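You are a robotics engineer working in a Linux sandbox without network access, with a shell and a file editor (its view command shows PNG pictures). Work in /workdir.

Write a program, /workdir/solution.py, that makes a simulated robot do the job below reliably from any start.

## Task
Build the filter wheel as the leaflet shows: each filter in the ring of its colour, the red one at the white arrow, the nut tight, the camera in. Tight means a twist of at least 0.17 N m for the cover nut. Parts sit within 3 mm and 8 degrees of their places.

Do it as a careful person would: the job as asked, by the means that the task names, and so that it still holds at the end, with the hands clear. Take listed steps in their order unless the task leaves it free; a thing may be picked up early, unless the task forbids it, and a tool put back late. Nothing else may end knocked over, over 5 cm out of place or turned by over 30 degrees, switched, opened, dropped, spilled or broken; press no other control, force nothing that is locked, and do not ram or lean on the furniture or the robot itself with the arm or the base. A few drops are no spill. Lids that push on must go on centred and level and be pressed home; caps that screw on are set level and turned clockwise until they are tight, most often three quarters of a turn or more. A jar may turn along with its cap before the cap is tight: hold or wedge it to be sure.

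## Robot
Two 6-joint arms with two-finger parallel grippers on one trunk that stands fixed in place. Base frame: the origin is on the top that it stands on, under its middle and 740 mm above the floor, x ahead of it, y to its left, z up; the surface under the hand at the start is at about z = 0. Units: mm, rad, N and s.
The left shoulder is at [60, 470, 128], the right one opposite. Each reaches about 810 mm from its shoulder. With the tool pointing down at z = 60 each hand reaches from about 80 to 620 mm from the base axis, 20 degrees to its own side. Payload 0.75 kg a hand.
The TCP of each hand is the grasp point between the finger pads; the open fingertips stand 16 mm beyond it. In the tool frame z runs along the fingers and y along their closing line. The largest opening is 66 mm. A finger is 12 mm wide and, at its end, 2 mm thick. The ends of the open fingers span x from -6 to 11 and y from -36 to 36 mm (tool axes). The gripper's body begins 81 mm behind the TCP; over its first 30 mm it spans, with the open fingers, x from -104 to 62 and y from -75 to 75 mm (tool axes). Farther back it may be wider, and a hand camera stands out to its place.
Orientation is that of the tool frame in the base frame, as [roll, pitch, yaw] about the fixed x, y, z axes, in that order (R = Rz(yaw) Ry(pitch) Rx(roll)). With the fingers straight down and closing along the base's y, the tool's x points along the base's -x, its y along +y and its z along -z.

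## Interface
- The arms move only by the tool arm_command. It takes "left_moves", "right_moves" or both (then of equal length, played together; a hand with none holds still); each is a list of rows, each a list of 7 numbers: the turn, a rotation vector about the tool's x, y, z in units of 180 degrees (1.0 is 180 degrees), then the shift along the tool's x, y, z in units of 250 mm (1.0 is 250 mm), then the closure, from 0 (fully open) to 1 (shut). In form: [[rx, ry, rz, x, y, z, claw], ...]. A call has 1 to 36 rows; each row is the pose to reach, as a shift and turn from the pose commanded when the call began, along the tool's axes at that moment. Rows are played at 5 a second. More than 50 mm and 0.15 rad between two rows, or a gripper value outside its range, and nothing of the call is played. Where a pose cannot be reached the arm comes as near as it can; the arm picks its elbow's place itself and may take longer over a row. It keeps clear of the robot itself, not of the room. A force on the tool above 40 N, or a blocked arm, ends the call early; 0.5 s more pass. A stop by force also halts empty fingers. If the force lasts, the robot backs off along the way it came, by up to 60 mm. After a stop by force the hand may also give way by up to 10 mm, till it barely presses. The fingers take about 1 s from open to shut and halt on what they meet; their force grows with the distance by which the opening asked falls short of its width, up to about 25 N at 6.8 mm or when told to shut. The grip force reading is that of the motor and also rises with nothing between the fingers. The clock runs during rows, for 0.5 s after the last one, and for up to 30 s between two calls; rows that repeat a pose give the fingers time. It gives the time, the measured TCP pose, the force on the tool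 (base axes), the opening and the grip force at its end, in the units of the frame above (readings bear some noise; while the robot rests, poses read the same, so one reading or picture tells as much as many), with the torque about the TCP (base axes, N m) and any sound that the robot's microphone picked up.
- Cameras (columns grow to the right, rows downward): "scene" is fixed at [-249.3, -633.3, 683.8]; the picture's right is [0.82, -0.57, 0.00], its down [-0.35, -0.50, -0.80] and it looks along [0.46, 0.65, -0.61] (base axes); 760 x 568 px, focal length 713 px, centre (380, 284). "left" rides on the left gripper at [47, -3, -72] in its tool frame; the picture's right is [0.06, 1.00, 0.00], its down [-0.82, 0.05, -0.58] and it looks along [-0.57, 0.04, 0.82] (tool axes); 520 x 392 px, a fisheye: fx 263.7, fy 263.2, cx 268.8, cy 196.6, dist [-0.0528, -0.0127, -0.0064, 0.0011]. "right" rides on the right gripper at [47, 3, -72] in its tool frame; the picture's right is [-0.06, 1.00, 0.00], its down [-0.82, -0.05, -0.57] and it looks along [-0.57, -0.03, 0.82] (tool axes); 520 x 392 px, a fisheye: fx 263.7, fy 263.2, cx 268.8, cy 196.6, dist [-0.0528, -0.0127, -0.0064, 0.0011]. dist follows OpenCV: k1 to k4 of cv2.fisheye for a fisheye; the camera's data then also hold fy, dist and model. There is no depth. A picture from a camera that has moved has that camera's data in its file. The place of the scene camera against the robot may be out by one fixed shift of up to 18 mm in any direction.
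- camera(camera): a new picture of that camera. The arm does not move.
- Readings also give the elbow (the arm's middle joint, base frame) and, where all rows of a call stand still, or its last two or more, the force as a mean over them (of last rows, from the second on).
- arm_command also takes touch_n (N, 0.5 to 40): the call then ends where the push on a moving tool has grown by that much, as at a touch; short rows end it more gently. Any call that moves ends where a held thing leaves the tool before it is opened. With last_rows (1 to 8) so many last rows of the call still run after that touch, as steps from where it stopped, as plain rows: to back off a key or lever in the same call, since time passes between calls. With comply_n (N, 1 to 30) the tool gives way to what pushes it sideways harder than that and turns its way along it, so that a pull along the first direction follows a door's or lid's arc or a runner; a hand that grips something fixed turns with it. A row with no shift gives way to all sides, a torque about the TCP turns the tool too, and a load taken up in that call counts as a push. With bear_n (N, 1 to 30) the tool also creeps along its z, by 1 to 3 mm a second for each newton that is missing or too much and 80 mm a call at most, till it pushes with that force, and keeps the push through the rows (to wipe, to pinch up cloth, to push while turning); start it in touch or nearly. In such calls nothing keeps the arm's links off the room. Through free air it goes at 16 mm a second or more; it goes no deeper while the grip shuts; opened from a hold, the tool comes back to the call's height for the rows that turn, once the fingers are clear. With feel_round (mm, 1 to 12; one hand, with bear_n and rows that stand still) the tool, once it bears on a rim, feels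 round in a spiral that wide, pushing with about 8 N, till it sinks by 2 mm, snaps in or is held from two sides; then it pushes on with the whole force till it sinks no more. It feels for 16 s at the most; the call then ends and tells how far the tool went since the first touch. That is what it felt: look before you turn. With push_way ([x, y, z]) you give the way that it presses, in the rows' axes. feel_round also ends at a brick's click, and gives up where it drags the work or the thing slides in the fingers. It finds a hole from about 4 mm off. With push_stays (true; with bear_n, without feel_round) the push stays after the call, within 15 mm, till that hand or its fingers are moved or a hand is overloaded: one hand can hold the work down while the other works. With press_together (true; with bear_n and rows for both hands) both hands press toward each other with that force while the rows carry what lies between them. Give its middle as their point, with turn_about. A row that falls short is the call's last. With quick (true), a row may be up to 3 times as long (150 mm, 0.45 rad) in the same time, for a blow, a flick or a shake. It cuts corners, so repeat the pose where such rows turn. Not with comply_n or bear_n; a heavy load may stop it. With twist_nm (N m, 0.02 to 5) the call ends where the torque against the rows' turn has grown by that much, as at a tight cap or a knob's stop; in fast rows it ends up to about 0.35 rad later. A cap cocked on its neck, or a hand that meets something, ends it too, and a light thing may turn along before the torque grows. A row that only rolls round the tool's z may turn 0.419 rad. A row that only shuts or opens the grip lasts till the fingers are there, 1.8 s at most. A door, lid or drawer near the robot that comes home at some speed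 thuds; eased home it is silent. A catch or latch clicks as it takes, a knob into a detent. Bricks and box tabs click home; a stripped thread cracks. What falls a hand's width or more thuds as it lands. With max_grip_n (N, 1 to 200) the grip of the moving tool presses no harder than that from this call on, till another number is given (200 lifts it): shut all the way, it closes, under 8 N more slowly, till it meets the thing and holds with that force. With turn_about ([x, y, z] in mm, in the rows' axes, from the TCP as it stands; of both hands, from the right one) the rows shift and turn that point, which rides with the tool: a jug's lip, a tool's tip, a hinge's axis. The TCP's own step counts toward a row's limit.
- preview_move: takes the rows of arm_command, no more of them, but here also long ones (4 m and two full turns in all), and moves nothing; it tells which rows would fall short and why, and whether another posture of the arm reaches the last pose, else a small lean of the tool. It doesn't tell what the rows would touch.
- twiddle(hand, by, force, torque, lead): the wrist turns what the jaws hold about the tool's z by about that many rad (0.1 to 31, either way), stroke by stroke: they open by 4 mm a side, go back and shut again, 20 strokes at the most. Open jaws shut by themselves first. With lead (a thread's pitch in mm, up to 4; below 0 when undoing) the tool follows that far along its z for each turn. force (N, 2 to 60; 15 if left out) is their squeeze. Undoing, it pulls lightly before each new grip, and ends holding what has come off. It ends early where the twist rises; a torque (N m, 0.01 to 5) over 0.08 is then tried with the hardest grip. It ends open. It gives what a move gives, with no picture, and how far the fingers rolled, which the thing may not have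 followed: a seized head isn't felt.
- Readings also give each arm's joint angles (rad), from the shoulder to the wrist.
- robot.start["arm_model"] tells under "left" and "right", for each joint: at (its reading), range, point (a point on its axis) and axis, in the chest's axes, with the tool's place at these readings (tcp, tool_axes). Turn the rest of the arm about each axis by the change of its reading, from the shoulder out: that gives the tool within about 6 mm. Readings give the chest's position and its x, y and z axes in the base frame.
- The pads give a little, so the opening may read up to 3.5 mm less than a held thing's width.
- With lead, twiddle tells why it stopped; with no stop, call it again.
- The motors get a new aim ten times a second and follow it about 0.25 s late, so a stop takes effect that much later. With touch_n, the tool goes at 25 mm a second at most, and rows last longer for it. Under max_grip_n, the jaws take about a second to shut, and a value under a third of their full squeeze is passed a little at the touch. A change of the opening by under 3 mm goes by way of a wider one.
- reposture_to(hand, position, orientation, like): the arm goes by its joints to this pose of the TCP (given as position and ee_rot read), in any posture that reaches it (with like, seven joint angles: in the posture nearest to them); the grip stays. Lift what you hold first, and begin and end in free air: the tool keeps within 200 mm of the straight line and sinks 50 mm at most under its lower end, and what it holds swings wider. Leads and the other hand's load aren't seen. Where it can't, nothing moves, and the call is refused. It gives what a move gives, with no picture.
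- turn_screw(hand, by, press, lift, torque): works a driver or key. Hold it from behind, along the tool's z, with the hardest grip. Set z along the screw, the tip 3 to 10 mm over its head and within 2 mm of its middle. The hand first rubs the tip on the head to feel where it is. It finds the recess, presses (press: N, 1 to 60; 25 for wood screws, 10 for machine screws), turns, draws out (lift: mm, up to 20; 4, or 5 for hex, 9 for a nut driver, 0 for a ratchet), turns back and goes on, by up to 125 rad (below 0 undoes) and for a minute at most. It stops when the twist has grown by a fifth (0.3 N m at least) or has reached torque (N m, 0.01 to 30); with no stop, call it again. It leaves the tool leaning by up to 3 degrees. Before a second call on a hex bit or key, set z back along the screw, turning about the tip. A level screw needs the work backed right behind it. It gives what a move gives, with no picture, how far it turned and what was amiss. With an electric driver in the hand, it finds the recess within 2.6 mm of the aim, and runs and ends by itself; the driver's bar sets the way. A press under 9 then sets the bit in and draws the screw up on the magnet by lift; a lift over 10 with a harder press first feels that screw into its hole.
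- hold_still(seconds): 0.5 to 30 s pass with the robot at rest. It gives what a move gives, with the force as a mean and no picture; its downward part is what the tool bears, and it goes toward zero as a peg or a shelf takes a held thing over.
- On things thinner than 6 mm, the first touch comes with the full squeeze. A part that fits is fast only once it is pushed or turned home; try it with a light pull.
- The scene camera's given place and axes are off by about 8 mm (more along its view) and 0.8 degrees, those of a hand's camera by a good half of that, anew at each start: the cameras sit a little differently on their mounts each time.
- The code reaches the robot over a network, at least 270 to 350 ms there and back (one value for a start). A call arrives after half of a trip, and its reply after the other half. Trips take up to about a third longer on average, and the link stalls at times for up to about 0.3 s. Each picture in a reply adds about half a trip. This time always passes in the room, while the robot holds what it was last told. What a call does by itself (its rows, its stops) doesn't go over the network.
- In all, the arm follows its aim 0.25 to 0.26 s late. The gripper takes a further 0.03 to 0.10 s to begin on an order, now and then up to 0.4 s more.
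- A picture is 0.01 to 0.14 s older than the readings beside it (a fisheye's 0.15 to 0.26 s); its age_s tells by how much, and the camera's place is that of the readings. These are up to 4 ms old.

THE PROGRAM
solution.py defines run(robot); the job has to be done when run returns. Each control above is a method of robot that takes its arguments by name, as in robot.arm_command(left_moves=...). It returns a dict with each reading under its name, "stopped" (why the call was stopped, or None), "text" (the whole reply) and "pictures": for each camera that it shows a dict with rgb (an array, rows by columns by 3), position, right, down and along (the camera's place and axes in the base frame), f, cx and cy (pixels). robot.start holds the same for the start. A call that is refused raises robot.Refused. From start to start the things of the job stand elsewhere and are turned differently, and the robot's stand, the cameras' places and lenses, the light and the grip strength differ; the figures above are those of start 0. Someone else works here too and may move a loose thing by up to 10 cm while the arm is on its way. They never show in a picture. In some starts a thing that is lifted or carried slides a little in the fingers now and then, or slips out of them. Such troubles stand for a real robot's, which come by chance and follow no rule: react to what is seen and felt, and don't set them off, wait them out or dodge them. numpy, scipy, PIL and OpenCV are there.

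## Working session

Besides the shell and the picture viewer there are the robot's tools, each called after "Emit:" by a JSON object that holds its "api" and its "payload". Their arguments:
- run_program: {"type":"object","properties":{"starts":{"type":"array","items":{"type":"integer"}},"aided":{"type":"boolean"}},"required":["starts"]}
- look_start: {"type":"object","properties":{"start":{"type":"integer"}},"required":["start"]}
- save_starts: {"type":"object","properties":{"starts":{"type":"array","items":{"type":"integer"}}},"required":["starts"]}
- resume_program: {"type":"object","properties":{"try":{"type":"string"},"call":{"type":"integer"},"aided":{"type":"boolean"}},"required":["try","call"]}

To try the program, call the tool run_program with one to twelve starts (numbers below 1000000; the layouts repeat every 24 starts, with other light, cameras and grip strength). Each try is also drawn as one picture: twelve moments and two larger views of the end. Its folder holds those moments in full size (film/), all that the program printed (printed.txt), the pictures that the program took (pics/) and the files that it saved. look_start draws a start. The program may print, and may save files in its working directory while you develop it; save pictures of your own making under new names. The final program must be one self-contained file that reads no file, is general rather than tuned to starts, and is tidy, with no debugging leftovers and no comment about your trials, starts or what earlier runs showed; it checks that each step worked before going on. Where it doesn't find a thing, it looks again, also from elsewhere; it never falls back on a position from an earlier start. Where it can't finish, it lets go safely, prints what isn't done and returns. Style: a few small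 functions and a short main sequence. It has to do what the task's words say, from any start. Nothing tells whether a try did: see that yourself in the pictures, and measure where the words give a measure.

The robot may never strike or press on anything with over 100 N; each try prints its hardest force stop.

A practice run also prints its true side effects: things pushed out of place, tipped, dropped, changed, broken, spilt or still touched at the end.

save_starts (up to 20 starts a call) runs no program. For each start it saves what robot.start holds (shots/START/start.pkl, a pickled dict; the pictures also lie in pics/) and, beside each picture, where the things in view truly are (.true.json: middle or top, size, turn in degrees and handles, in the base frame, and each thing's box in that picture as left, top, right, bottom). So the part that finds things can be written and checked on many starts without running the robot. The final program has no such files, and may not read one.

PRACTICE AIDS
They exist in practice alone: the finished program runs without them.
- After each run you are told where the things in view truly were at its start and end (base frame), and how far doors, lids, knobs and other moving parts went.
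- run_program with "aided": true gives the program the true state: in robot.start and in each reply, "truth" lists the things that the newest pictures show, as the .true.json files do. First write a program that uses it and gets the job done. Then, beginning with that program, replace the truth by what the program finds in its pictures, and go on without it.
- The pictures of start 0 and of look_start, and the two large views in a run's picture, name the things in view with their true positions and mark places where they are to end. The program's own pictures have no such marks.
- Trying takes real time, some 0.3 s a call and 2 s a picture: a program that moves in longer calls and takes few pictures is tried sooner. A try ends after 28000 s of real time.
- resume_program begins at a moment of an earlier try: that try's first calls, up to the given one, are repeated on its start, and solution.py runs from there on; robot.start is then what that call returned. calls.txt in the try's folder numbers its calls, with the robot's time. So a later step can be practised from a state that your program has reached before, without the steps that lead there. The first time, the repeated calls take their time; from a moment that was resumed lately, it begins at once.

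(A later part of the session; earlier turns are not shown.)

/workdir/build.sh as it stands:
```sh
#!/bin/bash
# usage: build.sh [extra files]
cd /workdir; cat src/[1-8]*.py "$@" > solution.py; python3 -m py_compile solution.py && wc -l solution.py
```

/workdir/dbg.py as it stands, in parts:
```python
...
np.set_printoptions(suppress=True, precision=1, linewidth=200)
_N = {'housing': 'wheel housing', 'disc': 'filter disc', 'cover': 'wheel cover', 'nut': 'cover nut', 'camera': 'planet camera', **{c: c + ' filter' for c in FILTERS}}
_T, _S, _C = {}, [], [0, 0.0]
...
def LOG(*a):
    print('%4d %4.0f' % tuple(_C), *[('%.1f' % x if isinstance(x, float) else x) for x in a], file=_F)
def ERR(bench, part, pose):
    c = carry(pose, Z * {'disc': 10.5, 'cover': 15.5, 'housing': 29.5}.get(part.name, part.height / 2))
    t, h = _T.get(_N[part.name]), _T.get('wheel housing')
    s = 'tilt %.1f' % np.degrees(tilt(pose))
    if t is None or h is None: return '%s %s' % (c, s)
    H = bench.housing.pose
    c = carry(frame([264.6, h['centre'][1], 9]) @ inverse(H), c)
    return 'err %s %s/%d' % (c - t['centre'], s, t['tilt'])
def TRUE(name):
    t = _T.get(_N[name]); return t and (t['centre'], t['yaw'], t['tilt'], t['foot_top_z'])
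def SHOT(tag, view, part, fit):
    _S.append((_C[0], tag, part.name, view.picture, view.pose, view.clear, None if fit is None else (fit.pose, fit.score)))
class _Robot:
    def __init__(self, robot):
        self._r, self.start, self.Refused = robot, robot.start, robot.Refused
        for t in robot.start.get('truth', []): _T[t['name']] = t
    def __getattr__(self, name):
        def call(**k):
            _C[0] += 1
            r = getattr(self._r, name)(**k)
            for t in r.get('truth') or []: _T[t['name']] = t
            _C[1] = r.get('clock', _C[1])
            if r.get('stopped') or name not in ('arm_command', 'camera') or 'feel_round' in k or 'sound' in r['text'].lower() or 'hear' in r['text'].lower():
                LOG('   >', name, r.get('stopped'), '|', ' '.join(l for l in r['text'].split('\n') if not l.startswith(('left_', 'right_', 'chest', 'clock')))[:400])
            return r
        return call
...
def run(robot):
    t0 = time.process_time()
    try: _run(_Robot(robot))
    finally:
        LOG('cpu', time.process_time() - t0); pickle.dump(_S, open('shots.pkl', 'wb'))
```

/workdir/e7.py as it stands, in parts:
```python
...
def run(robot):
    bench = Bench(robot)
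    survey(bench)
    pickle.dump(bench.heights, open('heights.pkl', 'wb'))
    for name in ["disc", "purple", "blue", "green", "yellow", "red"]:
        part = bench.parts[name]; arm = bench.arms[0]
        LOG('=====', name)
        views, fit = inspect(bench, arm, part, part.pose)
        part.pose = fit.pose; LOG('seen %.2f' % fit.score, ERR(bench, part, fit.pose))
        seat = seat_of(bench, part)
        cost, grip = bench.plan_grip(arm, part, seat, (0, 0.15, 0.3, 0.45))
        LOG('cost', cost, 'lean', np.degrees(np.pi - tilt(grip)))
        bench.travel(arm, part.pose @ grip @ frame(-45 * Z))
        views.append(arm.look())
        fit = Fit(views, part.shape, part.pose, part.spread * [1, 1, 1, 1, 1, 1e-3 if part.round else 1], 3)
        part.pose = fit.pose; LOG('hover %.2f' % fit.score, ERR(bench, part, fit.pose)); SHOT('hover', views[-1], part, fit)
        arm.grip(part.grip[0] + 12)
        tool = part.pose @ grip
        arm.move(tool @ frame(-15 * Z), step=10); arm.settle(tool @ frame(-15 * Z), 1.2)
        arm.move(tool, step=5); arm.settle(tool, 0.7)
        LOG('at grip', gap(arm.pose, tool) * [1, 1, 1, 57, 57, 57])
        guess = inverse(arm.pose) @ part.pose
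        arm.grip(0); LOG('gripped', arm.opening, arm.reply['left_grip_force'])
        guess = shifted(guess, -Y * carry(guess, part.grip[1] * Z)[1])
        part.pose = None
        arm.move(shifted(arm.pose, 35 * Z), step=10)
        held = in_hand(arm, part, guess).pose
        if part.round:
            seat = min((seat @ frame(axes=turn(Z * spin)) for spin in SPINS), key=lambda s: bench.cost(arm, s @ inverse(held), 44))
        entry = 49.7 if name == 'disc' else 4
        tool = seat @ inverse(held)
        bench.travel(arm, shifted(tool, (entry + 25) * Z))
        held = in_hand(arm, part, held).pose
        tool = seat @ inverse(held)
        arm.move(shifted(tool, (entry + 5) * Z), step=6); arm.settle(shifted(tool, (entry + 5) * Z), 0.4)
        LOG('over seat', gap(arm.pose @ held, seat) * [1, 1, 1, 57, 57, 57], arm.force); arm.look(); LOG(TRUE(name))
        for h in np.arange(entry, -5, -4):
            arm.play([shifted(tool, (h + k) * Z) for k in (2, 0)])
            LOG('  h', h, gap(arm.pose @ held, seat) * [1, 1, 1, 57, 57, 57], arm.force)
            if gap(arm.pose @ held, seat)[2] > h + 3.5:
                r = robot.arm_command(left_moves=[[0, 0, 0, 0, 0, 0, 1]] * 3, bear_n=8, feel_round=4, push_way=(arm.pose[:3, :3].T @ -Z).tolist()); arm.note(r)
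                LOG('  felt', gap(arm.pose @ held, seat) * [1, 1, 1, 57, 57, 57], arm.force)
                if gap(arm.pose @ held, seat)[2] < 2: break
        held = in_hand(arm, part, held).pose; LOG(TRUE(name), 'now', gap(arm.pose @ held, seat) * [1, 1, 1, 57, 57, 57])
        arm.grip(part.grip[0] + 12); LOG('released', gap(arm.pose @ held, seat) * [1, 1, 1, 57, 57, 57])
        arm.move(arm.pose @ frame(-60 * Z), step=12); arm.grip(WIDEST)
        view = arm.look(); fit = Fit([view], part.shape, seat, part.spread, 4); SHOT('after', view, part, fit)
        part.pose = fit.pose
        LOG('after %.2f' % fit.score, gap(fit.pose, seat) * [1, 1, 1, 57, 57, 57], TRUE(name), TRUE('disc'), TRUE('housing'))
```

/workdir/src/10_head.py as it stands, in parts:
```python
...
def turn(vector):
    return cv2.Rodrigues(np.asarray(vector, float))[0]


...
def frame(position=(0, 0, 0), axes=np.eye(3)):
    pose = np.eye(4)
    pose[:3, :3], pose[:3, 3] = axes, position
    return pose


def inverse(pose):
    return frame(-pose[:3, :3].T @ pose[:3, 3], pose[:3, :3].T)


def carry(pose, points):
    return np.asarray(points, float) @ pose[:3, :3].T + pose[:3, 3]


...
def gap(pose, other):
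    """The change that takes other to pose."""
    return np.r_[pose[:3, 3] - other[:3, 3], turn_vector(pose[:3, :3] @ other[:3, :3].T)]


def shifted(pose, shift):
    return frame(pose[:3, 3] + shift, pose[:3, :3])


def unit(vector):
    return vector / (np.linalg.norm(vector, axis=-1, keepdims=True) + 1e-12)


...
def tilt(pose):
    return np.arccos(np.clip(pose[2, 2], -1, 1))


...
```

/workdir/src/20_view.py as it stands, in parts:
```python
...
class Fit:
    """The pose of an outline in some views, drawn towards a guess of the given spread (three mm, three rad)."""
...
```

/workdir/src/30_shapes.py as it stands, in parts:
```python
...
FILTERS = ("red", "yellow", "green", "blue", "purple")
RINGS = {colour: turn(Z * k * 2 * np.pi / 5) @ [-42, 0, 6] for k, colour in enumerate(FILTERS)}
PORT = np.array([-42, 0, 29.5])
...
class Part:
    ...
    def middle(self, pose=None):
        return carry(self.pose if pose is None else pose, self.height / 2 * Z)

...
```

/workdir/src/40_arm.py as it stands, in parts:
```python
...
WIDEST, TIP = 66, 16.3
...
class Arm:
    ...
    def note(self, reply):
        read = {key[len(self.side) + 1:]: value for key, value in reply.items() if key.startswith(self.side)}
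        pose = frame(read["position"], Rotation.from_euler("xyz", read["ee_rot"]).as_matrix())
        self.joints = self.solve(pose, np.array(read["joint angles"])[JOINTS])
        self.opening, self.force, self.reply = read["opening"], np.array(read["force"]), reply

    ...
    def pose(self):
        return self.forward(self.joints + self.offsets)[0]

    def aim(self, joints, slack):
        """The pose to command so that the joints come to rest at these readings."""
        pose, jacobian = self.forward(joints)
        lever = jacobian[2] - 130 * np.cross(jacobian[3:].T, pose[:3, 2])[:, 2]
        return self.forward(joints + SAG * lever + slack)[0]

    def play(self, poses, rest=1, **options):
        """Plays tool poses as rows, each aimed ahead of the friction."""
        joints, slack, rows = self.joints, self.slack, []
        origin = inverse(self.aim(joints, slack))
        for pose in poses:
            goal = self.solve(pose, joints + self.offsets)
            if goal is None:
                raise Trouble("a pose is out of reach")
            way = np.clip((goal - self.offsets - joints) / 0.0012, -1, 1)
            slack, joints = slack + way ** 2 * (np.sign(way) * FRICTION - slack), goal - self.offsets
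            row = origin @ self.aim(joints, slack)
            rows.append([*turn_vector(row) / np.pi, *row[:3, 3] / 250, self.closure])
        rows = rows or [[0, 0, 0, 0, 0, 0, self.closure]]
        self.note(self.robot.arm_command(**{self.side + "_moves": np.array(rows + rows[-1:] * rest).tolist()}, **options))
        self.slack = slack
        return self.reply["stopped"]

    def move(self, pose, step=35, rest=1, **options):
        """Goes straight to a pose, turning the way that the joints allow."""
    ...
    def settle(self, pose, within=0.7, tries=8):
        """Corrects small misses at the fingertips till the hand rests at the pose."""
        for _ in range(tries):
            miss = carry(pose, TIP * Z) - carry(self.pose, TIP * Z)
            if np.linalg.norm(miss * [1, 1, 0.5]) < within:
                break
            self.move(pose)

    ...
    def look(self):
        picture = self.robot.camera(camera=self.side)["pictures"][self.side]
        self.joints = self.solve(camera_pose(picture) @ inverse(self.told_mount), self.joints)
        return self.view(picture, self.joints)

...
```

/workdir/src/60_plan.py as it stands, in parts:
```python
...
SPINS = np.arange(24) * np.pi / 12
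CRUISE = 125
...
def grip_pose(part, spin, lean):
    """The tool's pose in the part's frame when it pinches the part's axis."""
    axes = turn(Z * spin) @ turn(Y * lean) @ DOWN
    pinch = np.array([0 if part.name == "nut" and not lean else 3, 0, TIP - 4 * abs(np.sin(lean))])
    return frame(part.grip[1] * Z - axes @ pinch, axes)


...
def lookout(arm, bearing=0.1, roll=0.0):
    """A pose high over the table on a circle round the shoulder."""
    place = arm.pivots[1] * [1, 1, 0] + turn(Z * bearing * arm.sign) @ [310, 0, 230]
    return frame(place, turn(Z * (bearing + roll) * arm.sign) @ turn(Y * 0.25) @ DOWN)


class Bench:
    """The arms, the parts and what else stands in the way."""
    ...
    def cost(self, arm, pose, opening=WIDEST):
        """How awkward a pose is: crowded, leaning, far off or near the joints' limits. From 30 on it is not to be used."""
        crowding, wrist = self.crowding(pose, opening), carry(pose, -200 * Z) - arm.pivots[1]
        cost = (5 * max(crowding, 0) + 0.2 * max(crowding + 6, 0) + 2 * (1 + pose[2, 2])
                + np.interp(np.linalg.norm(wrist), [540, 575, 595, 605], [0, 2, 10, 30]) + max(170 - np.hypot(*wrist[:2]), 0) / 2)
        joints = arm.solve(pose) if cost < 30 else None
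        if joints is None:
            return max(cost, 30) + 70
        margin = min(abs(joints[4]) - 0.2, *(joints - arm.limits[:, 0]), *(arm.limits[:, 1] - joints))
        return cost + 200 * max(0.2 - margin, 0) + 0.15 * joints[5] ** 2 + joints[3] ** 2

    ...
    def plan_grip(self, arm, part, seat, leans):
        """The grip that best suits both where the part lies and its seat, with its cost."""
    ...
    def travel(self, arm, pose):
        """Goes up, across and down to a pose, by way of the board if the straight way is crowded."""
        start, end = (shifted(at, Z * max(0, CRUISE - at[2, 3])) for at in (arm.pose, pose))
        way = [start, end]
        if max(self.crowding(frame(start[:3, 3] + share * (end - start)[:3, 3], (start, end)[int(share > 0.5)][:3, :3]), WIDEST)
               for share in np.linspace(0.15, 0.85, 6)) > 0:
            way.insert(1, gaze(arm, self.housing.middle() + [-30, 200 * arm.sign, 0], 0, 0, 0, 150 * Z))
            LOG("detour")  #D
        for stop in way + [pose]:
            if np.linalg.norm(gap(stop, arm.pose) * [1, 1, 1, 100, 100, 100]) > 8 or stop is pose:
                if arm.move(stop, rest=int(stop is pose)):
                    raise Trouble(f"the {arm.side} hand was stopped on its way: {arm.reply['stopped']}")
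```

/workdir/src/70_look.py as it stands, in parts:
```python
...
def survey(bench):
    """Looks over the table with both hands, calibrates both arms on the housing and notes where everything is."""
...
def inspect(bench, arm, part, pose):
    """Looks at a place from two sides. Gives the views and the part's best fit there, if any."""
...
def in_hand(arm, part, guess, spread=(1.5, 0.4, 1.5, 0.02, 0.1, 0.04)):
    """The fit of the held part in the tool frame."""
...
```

View /workdir/v/a.png

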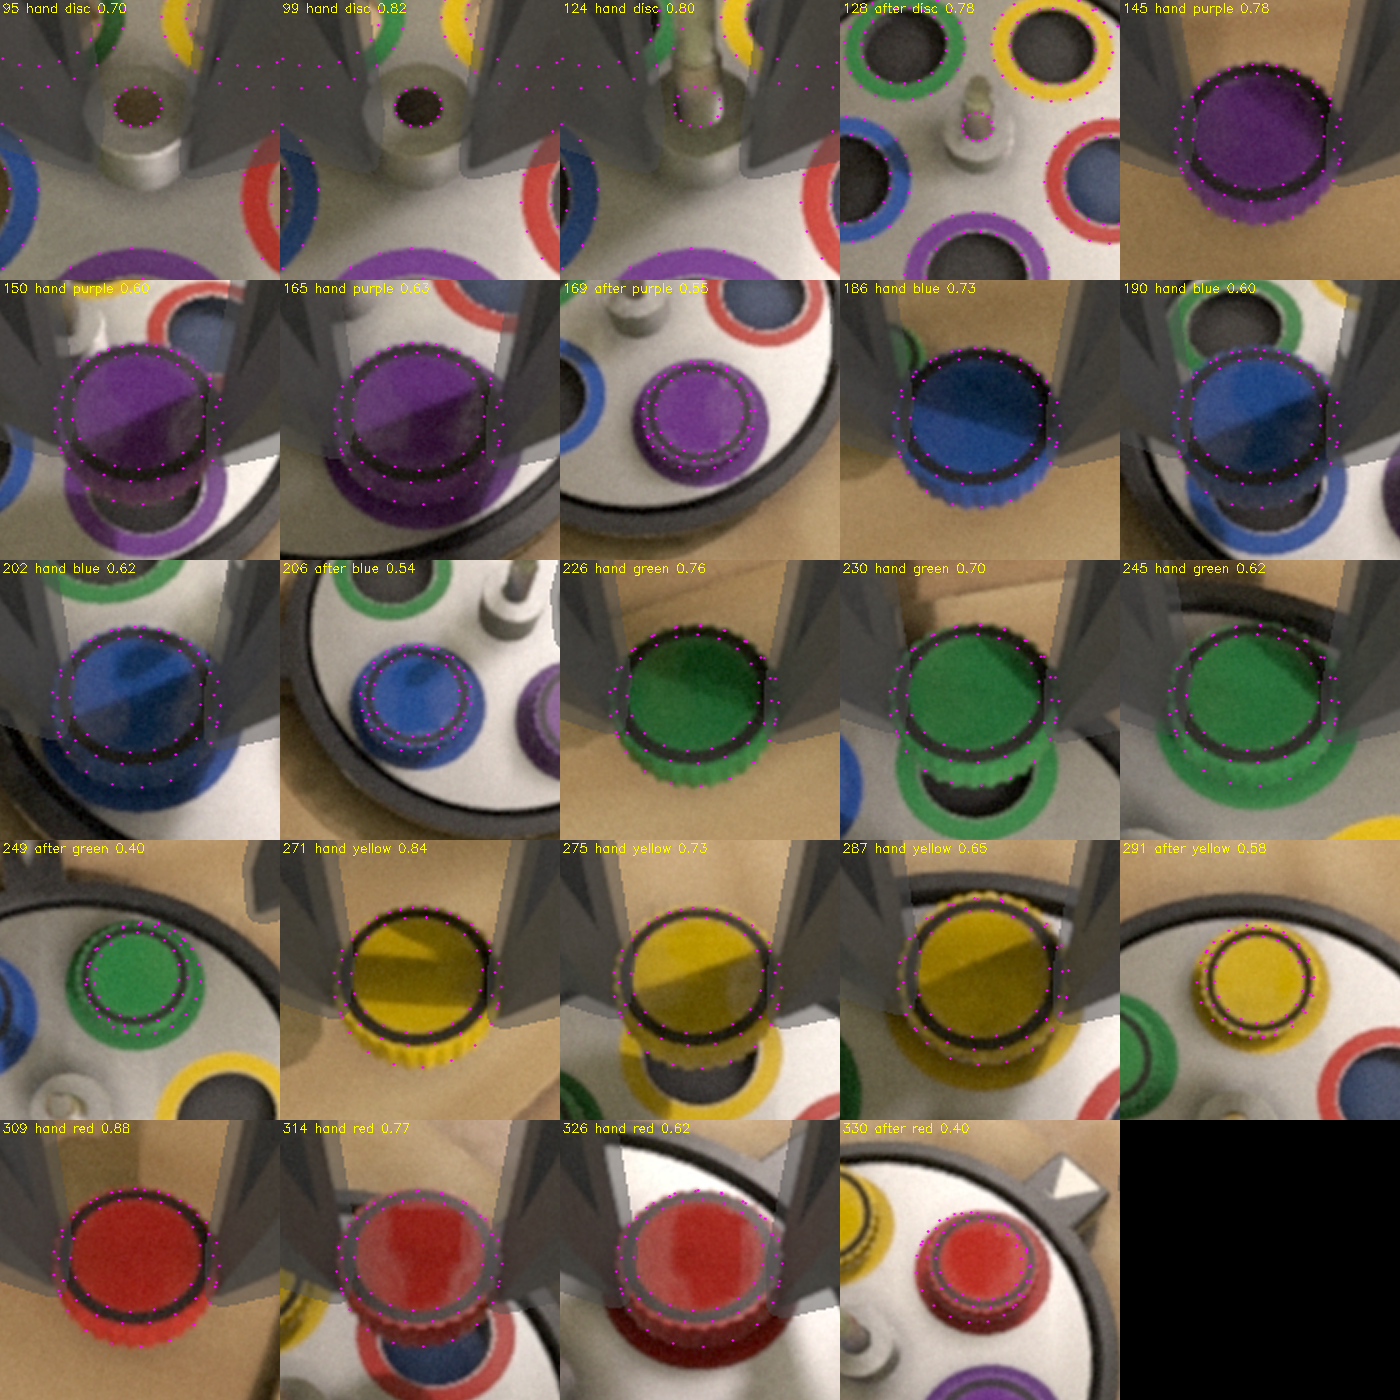

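```bash
cd /workdir && for s in 2 10; do sed -n '/===== disc/,/===== purple/p' runs/010_start$s/log.txt | cut -c1-400 | grep "  h \|felt\|>"; done
python3 - <<'E'
s=open('/workdir/src/40_arm.py').read()
s=s.replace('''        self.note(self.robot.arm_command(''','''        before = self.joints  #D
        self.note(self.robot.arm_command(''')
s=s.replace('''        self.slack = slack
''','''        PLAYED(self.side, before, joints, self.joints, self.slack, slack, len(poses), rest, self.reply["clock"], self.force, self.opening, options)  #D
        self.slack = slack
''')
open('/workdir/src/40_arm.py','w').write(s)
s=open('/workdir/dbg.py').read()
s=s.replace("class _Robot:","_P = []\ndef PLAYED(*a): _P.append((_C[0],) + a)\nclass _Robot:").replace("pickle.dump(_S, open('shots.pkl', 'wb'))","pickle.dump(_S, open('shots.pkl', 'wb')); pickle.dump(_P, open('plays.pkl', 'wb'))")
s=s.replace("r.get('stopped'), '|', ' '.join(l for l in r['text'].split('\\n') if not l.startswith(('left_', 'right_', 'chest', 'clock')))[:400])","' '.join(l for l in r['text'].split('\\n') if not l.startswith(('left_', 'right_', 'chest', 'clock', 'left joints', 'right joints')))[:500])")
s=s.replace("    finally:","    except Exception:\n        import traceback; LOG(traceback.format_exc()); print('EXC', traceback.format_exc()[-200:])\n    finally:")
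open('/workdir/dbg.py','w').write(s)
s=open('/workdir/src/60_plan.py').read()
s=s.replace('''    pinch = np.array([0 if part.name == "nut" and not lean else 3, 0, TIP - 4 * abs(np.sin(lean))])
    return frame(part.grip[1] * Z - axes @ pinch, axes)''','''    pinch = np.array([0 if part.name == "nut" and not lean else 3, 0, TIP - 5 * lean ** 2])
    return frame((part.grip[1] + 5 * abs(np.sin(lean))) * Z - axes @ pinch, axes)''')
s=s.replace('''        start, end = (shifted(at, Z * max(0, CRUISE - at[2, 3])) for at in (arm.pose, pose))
''','''        start, end = (arm.within_reach(shifted(at, Z * max(0, CRUISE - at[2, 3]))) for at in (arm.pose, pose))
''')
s=s.replace("carry(pose, -200 * Z) - arm.pivots[1]\n","carry(pose, -200 * Z) + 25 * Z - arm.pivots[1]\n")
s=s.replace("[540, 575, 595, 605], [0, 2, 10, 30]","[550, 585, 602, 612], [0, 2, 10, 30]")
open('/workdir/src/60_plan.py','w').write(s)
s=open('/workdir/src/40_arm.py').read()
s=s.replace('''    def aim(self''','''    def within_reach(self, pose):
        """The pose, drawn in towards the shoulder if the arm would be all but stretched."""
        wrist = carry(pose, -200 * Z) - self.pivots[1]
        return shifted(pose, -unit(wrist * [1, 1, 0]) * 1.2 * max(np.linalg.norm(wrist) - 595, 0))

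    def aim(self''')
open('/workdir/src/40_arm.py','w').write(s)
E
python3 - <<'E'
import numpy as np
p=np.array([[60.0, 470.0, 0.0], [65.8, 465.7, 305.8], [301.6, 291.2, 368.7]])
print(np.linalg.norm(p[1]-p[0]),np.linalg.norm(p[2]-p[1]))
E
cat > e8.py <<'E'
def seat_of(bench, part):
    H = bench.housing.pose
    if part.name in FILTERS: return bench.parts["disc"].pose @ frame(RINGS[part.name] - 4 * Z)
    if part.name == "camera": return bench.parts["cover"].pose @ frame(PORT - 12 * Z)
    return H @ frame(Z * {"disc": 9.3, "cover": 16.2, "nut": 47.2}[part.name])

D = np.array([1, 1, 1, 57, 57, 57])
def run(robot):
    bench = Bench(robot)
    survey(bench)
    pickle.dump(bench.heights, open('heights.pkl', 'wb'))
    for name in ["disc", "cover", "nut", "camera"]:
        part = bench.parts[name]; arm = bench.arms[name != 'disc']
        LOG('=====', name)
        if name == 'cover': bench.travel(bench.arms[0], lookout(bench.arms[0]))
        if name == 'nut': part.pose = frame(carry(bench.housing.pose, np.subtract(_T['cover nut']['centre'], [264.6, _T['wheel housing']['centre'][1], 16.5])))
        else:
            views, fit = inspect(bench, arm, bench.housing if name != 'camera' else bench.parts['cover'], bench.housing.pose if name != 'camera' else bench.parts['cover'].pose)
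            for n in ['housing', 'disc', 'cover'][:['disc', 'cover', 'camera'].index(name) + 1]:
                p = bench.parts[n]; fit = Fit(views, p.shape, p.pose, p.spread, 5); LOG(n, 'refit %.2f' % fit.score, gap(fit.pose, p.pose) * D, TRUE(n)); p.pose = fit.pose
                for v in views: SHOT('base', v, p, fit)
        views, fit = inspect(bench, arm, part, part.pose)
        if fit is None or fit.score < 0.45:
            part.pose = frame(carry(bench.housing.pose, np.subtract(_T[_N[name]]['centre'], [264.6, _T['wheel housing']['centre'][1], 16.5])))
            views, fit = inspect(bench, arm, part, part.pose)
        part.pose = fit.pose; LOG('seen %.2f' % fit.score, ERR(bench, part, fit.pose))
        if part.round: part.pose = frame(part.middle() - part.height / 2 * Z)
        seat = seat_of(bench, part)
        cost, grip = bench.plan_grip(arm, part, seat, (0, 0.15, 0.3, 0.45) if name != 'nut' else (0,))
        LOG('cost', cost, 'lean', np.degrees(np.pi - tilt(grip)))
        bench.travel(arm, part.pose @ grip @ frame(-45 * Z))
        views.append(arm.look())
        fit = Fit(views, part.shape, part.pose, part.spread * ([1, 1, 1, .01, .01, 1e-3] if part.round else 1), 3)
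        part.pose = fit.pose; LOG('hover %.2f' % fit.score, ERR(bench, part, fit.pose))
        for v in views: SHOT('hover', v, part, fit)
        arm.grip(part.grip[0] + 12)
        tool = part.pose @ grip
        arm.move(tool @ frame(-25 * Z), step=10); arm.settle(tool @ frame(-25 * Z), 0.8)
        arm.move(tool, step=5); arm.settle(tool, 0.5)
        LOG('at grip', gap(arm.pose, tool) * D)
        guess = inverse(arm.pose) @ part.pose
        arm.grip(0); LOG('gripped', arm.opening, arm.reply[arm.side + '_grip_force'])
        guess = shifted(guess, -Y * carry(guess, part.grip[1] * Z)[1])
        part.pose = None
        arm.move(shifted(arm.pose, 35 * Z), step=10)
        held = in_hand(arm, part, guess).pose
        if part.round:
            seat = min((seat @ frame(axes=turn(Z * spin)) for spin in SPINS), key=lambda s: bench.cost(arm, s @ inverse(held), 44))
        entry = {'disc': 49.7, 'cover': 42.8, 'nut': 11.8, 'camera': 12}[name]
        tool = seat @ inverse(held)
        bench.travel(arm, shifted(tool, (entry + 25) * Z))
        held = in_hand(arm, part, held).pose
        tool = seat @ inverse(held)
        arm.move(shifted(tool, (entry + 5) * Z), step=6); arm.settle(shifted(tool, (entry + 5) * Z), 0.4)
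        LOG('over seat', gap(arm.pose @ held, seat) * D, arm.force); arm.look(); LOG(TRUE(name), TRUE('housing'))
        for h in np.arange(entry + 2, -5, -3):
            arm.play([shifted(tool, (h + k) * Z) for k in (1.5, 0)])
            LOG('  h', h, gap(arm.pose @ held, seat) * D, arm.force)
            if gap(arm.pose @ held, seat)[2] > h + 3.5:
                if name == 'nut' or gap(arm.pose @ held, seat)[2] < 2: break
                r = robot.arm_command(**{arm.side + '_moves': [[0, 0, 0, 0, 0, 0, 1]] * 3}, bear_n=6, feel_round=3, push_way=(arm.pose[:3, :3].T @ -Z).tolist()); arm.note(r); arm.slack *= 0
                LOG('  felt', gap(arm.pose @ held, seat) * D, arm.force)
                if gap(arm.pose @ held, seat)[2] < 2: break
        held = in_hand(arm, part, held).pose; LOG(TRUE(name), 'now', gap(arm.pose @ held, seat) * D)
        if name == 'nut':
            for k in range(4):
                r = robot.twiddle(hand='right', by=12, torque=0.25, lead=1); arm.note(r); arm.slack *= 0; arm.closure = 1 - arm.opening / WIDEST
                v = arm.look(); SHOT('twiddle', v, part, None); LOG('twiddled', gap(arm.pose @ held, seat) * D, arm.opening, TRUE('nut'), TRUE('cover'), TRUE('housing'))
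        arm.grip(part.grip[0] + 12); LOG('released', gap(arm.pose @ held, seat) * D)
        arm.move(arm.pose @ frame(-60 * Z), step=12); arm.grip(WIDEST)
        view = arm.look(); fit = Fit([view], part.shape, seat, part.spread, 4); SHOT('after', view, part, fit)
        part.pose = fit.pose
        LOG('after %.2f' % fit.score, gap(fit.pose, seat) * D, TRUE(name), TRUE('disc'), TRUE('housing'))
E
./build.sh e8.py dbg.py
```

```text
 105  228   h 49.7 [-0.5 -2.  51.  -0.1 -0.1 -0.1] [-0.2 -1.  -0.3]
 106  229   h 45.7 [ 0.9  1.3 42.7  0.3  0.5 -0.1] [ 2.3 -6.9 -0.3]
 107  230   h 41.7 [ 0.4  1.3 37.4  0.3 -0.2  0.4] [ 2.9 -7.1 -1.2]
 108  232   h 37.7 [-0.7 -0.2 37.5 -0.1 -0.  -0.2] [ 2.  -5.2 -1.2]
 109  233   h 33.7 [ 0.  -0.5 38.  -0.2  0.3  0.1] [-1.1  3.4 -1.2]
 110  242    > arm_command stopped in row 3 (left hand): it sank and bears again, or is held from two sides; the commanded pose is now the measured one | left joints allow a turn about the tool's z of: [2.618, -3.316] the left tool went since the first touch: [-0.9, 2.8, -37.0] stopped in row 3 (left hand): it sank and bears again, or is held from two sides; the commanded pose is now the measured 
 110  242   felt [-0.7  0.6  0.1 -1.2 -0.1  0.4] [-1.2  3.4 -2.2]
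 103  227   h 49.7 [-1.4  1.4 50.2  0.3 -0.1 -0.2] [-0.2 -1.4  1.6]
 104  229   h 45.7 [-0.3  0.6 47.2 -0.1 -0.  -0.1] [-0.7 -0.5 -0.2]
 105  230   h 41.7 [-0.   0.5 39.9  0.3  0.3 -0. ] [-0.9  0.8 -0.7]
 106  232   h 37.7 [ 0.6 -0.1 37.2  0.  -0.1 -0. ] [ 1.5 -2.6  6.3]
 107  233   h 33.7 [ 0.6 -0.1 37.2 -0.1 -0.3 -0. ] [ 1.6 -1.3  8.8]
 108  242    > arm_command stopped in row 3 (left hand): it sank and bears again, or is held from two sides; the commanded pose is now the measured one | left joints allow a turn about the tool's z of: [2.618, -3.491] the left tool went since the first touch: [-0.8, 0.3, -14.0] stopped in row 3 (left hand): it sank and bears again, or is held from two sides; the commanded pose is now the measured 
 108  242   felt [-0.2  0.1 23.4 -0.1  0.1  0.2] [-1.1  0.6 -1.9]
 109  243   h 29.7 [-0.1  1.9 26.2  0.5  0.  -0.6] [ 0.2 -1.9  0. ]
 110  244   h 25.7 [-0.1  1.5 26.5  0.5  0.1  0.3] [-0.5  4.3 -0.8]
 111  246   h 21.7 [ 0.8 -1.1 25.1 -0.4 -0.2  0.2] [0.3 0.9 1.4]
 112  247   h 17.7 [ 0.8 -0.9 21.5 -0.6 -0.3 -0.5] [-1.   2.4  1.4]
 113  252    > arm_command stopped in row 3 (left hand): it sank and bears again, or is held from two sides; the commanded pose is now the measured one | left joints allow a turn about the tool's z of: [2.443, -3.491] the left tool went since the first touch: [0.0, -0.5, -20.4] stopped in row 3 (left hand): it sank and bears again, or is held from two sides; the commanded pose is now the measured 
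 113  252   felt [ 0.8 -1.7  0.  -0.9 -0.2 -0.4] [ 0.8 -2.8  2.2]
305.88522357250275 300.0138330144129
872 solution.py
```

Emit:
{"api": "run_program", "payload": {"starts": [2,10,13,22], "aided": true}}

```text
start 2: the program ran to its end; ended at 290 s after 130 calls; force stops 0; side effects: wheel housing is still touched; picture: runs/011_start2/film.png
truly, at the start (base frame, mm): filter disc middle [285.0, 128.0, 20.0], turned -40.0 degrees; red filter middle [188.0, 295.0, 15.0], turned 35.0 degrees; yellow filter middle [193.0, 195.0, 15.0], turned -90.0 degrees; green filter middle [320.0, 240.0, 15.0], turned -90.0 degrees; blue filter middle [253.0, 238.0, 15.0], turned -90.0 degrees; purple filter middle [292.0, 391.0, 6.0], turned -156.0 degrees; wheel cover middle [269.0, -218.0, 25.0], turned -90.0 degrees; planet camera middle [323.0, -377.0, 39.0], turned 89.0 degrees; cover nut middle [186.0, -368.0, 17.0], turned 167.0 degrees; filter wheel leaflet middle [501.0, -90.0, 133.0], turned -90.0 degrees; wheel housing middle [265.0, -40.0, 39.0], turned -90.0 degrees; filter wheel board middle [265.0, -40.0, 5.0], turned -90.0 degrees; yellow plug middle [378.0, -466.0, 7.0], turned -90.0 degrees; yellow lead middle [263.0, -498.0, 3.0]; yellow plug middle [378.0, -530.0, 7.0], turned -90.0 degrees
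truly, at the end (base frame, mm): filter disc middle [256.0, 134.0, 20.0], turned -40.0 degrees; red filter middle [188.0, 295.0, 15.0], turned 35.0 degrees; yellow filter middle [193.0, 195.0, 15.0], turned -90.0 degrees; green filter middle [320.0, 240.0, 15.0], turned -90.0 degrees; blue filter middle [253.0, 238.0, 15.0], turned -90.0 degrees; purple filter middle [292.0, 391.0, 6.0], turned -156.0 degrees; wheel cover middle [270.0, -218.0, 25.0], turned -90.0 degrees; planet camera middle [323.0, -377.0, 39.0], turned 89.0 degrees; cover nut middle [186.0, -368.0, 17.0], turned 167.0 degrees; wheel housing middle [262.0, -37.0, 39.0], turned -90.0 degrees; filter wheel board middle [265.0, -40.0, 5.0], turned -90.0 degrees; filter wheel leaflet middle [501.0, -90.0, 133.0], turned -90.0 degrees; yellow plug middle [378.0, -530.0, 7.0], turned -90.0 degrees; yellow plug middle [378.0, -466.0, 7.0], turned -90.0 degrees; red plug middle [376.0, -591.0, 7.0], turned -90.0 degrees; yellow lead middle [263.0, -498.0, 3.0]
EXC p=12); arm.grip(WIDEST)
    ~~~~~~~~^^^^^^^^^^^^^^^^^^^^^^^^^^^^^^^^^^^^
  File "solution.py", line 455, in move
    raise Trouble("a pose is out of reach")
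<run_path>.Trouble: a pose is out of reach

start 10: the program ran to its end; ended at 597 s after 299 calls; force stops 0; side effects: none; picture: runs/011_start10/film.png
truly, at the start (base frame, mm): filter disc middle [285.0, 178.0, 20.0], turned -40.0 degrees; red filter middle [208.0, 411.0, 6.0], turned 38.0 degrees; yellow filter middle [94.0, 211.0, 6.0], turned -134.0 degrees; green filter middle [320.0, 290.0, 15.0], turned -90.0 degrees; blue filter middle [253.0, 288.0, 15.0], turned -90.0 degrees; purple filter middle [432.0, 355.0, 6.0], turned -15.0 degrees; wheel cover middle [269.0, -168.0, 25.0], turned -90.0 degrees; planet camera middle [317.0, -317.0, 39.0], turned 158.0 degrees; cover nut middle [187.0, -326.0, 17.0], turned 139.0 degrees; filter wheel leaflet middle [507.0, -37.0, 133.0], turned -89.0 degrees; wheel housing middle [264.0, 10.0, 39.0], turned -90.0 degrees; filter wheel board middle [265.0, 10.0, 5.0], turned -90.0 degrees; yellow plug middle [378.0, -416.0, 7.0], turned -90.0 degrees; yellow lead middle [263.0, -448.0, 3.0]; yellow plug middle [378.0, -480.0, 7.0], turned -90.0 degrees
truly, at the end (base frame, mm): filter disc middle [265.0, 7.0, 28.0], turned -89.0 degrees; red filter middle [208.0, 411.0, 6.0], turned 38.0 degrees; yellow filter middle [94.0, 211.0, 6.0], turned -134.0 degrees; green filter middle [320.0, 291.0, 15.0], turned -90.0 degrees; blue filter middle [253.0, 289.0, 15.0], turned -90.0 degrees; purple filter middle [432.0, 355.0, 6.0], turned -15.0 degrees; wheel cover middle [273.0, 8.0, 41.0], turned -89.0 degrees; planet camera middle [221.0, 7.0, 74.0], turned 174.0 degrees; cover nut middle [264.0, 7.0, 69.0], turned -132.0 degrees; wheel housing middle [264.0, 7.0, 39.0], turned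 -89.0 degrees; filter wheel board middle [265.0, 11.0, 5.0], turned -90.0 degrees; filter wheel leaflet middle [507.0, -37.0, 133.0], turned -89.0 degrees

start 13: the program ran to its end; ended at 635 s after 243 calls; force stops 0; side effects: none; picture: runs/011_start13/film.png
truly, at the start (base frame, mm): filter disc middle [285.0, 227.0, 20.0], turned -40.0 degrees; red filter middle [198.0, 427.0, 12.0], turned -140.0 degrees; yellow filter middle [11.0, 288.0, 6.0], turned 178.0 degrees; green filter middle [320.0, 340.0, 15.0], turned -90.0 degrees; blue filter middle [253.0, 338.0, 15.0], turned -90.0 degrees; purple filter middle [308.0, 408.0, 15.0], turned 56.0 degrees; wheel cover middle [221.0, -131.0, 25.0], turned -7.0 degrees; planet camera middle [321.0, -276.0, 39.0], turned 5.0 degrees; cover nut middle [233.0, -247.0, 17.0], turned 0.0 degrees; filter wheel leaflet middle [503.0, 51.0, 133.0], turned -94.0 degrees; wheel housing middle [264.0, 60.0, 39.0], turned -90.0 degrees; filter wheel board middle [265.0, 60.0, 5.0], turned -90.0 degrees; yellow plug middle [377.0, -366.0, 7.0], turned -90.0 degrees; yellow lead middle [263.0, -398.0, 3.0]; yellow plug middle [377.0, -430.0, 7.0], turned -90.0 degrees
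truly, at the end (base frame, mm): filter disc middle [260.0, 49.0, 28.0], turned -89.0 degrees; red filter middle [198.0, 428.0, 12.0], turned -140.0 degrees; yellow filter middle [11.0, 288.0, 6.0], turned 178.0 degrees; green filter middle [320.0, 340.0, 15.0], turned -90.0 degrees; blue filter middle [253.0, 338.0, 15.0], turned -90.0 degrees; purple filter middle [308.0, 408.0, 15.0], turned 56.0 degrees; wheel cover middle [269.0, 49.0, 41.0], turned -88.0 degrees; planet camera middle [321.0, -276.0, 39.0], turned 5.0 degrees; cover nut middle [260.0, 49.0, 69.0], turned -165.0 degrees; wheel housing middle [259.0, 49.0, 39.0], turned -89.0 degrees; filter wheel board middle [265.0, 60.0, 5.0], turned -90.0 degrees; filter wheel leaflet middle [503.0, 51.0, 133.0], turned -94.0 degrees
EXC p=12); arm.grip(WIDEST)
    ~~~~~~~~^^^^^^^^^^^^^^^^^^^^^^^^^^^^^^^^^^^^
  File "solution.py", line 455, in move
    raise Trouble("a pose is out of reach")
<run_path>.Trouble: a pose is out of reach

start 22: the program ran to its end; ended at 869 s after 315 calls; force stops 0; side effects: none; picture: runs/011_start22/film.png
truly, at the start (base frame, mm): filter disc middle [285.0, 128.0, 20.0], turned -40.0 degrees; red filter middle [188.0, 308.0, 15.0], turned -135.0 degrees; yellow filter middle [96.0, 23.0, 6.0], turned 8.0 degrees; green filter middle [320.0, 240.0, 15.0], turned -90.0 degrees; blue filter middle [253.0, 238.0, 15.0], turned -90.0 degrees; purple filter middle [249.0, 367.0, 6.0], turned -63.0 degrees; wheel cover middle [269.0, -218.0, 25.0], turned -90.0 degrees; planet camera middle [334.0, -337.0, 39.0], turned 20.0 degrees; cover nut middle [203.0, -375.0, 17.0], turned 145.0 degrees; filter wheel leaflet middle [496.0, -58.0, 133.0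], turned -90.0 degrees; wheel housing middle [265.0, -40.0, 39.0], turned -90.0 degrees; filter wheel board middle [265.0, -40.0, 5.0], turned -90.0 degrees; yellow plug middle [378.0, -466.0, 7.0], turned -90.0 degrees; yellow lead middle [263.0, -498.0, 3.0]; yellow plug middle [378.0, -530.0, 7.0], turned -90.0 degrees
truly, at the end (base frame, mm): filter disc middle [261.0, -38.0, 28.0], turned -96.0 degrees; red filter middle [188.0, 309.0, 15.0], turned -135.0 degrees; yellow filter middle [96.0, 23.0, 6.0], turned 8.0 degrees; green filter middle [320.0, 241.0, 15.0], turned -90.0 degrees; blue filter middle [253.0, 239.0, 15.0], turned -90.0 degrees; purple filter middle [249.0, 367.0, 6.0], turned -63.0 degrees; wheel cover middle [270.0, -39.0, 41.0], turned -96.0 degrees; planet camera middle [219.0, -34.0, 74.0], turned 29.0 degrees; cover nut middle [261.0, -38.0, 68.0], turned -170.0 degrees; wheel housing middle [260.0, -38.0, 39.0], turned -97.0 degrees; filter wheel board middle [265.0, -39.0, 5.0], turned -90.0 degrees; filter wheel leaflet middle [496.0, -58.0, 133.0], turned -90.0 degrees
```

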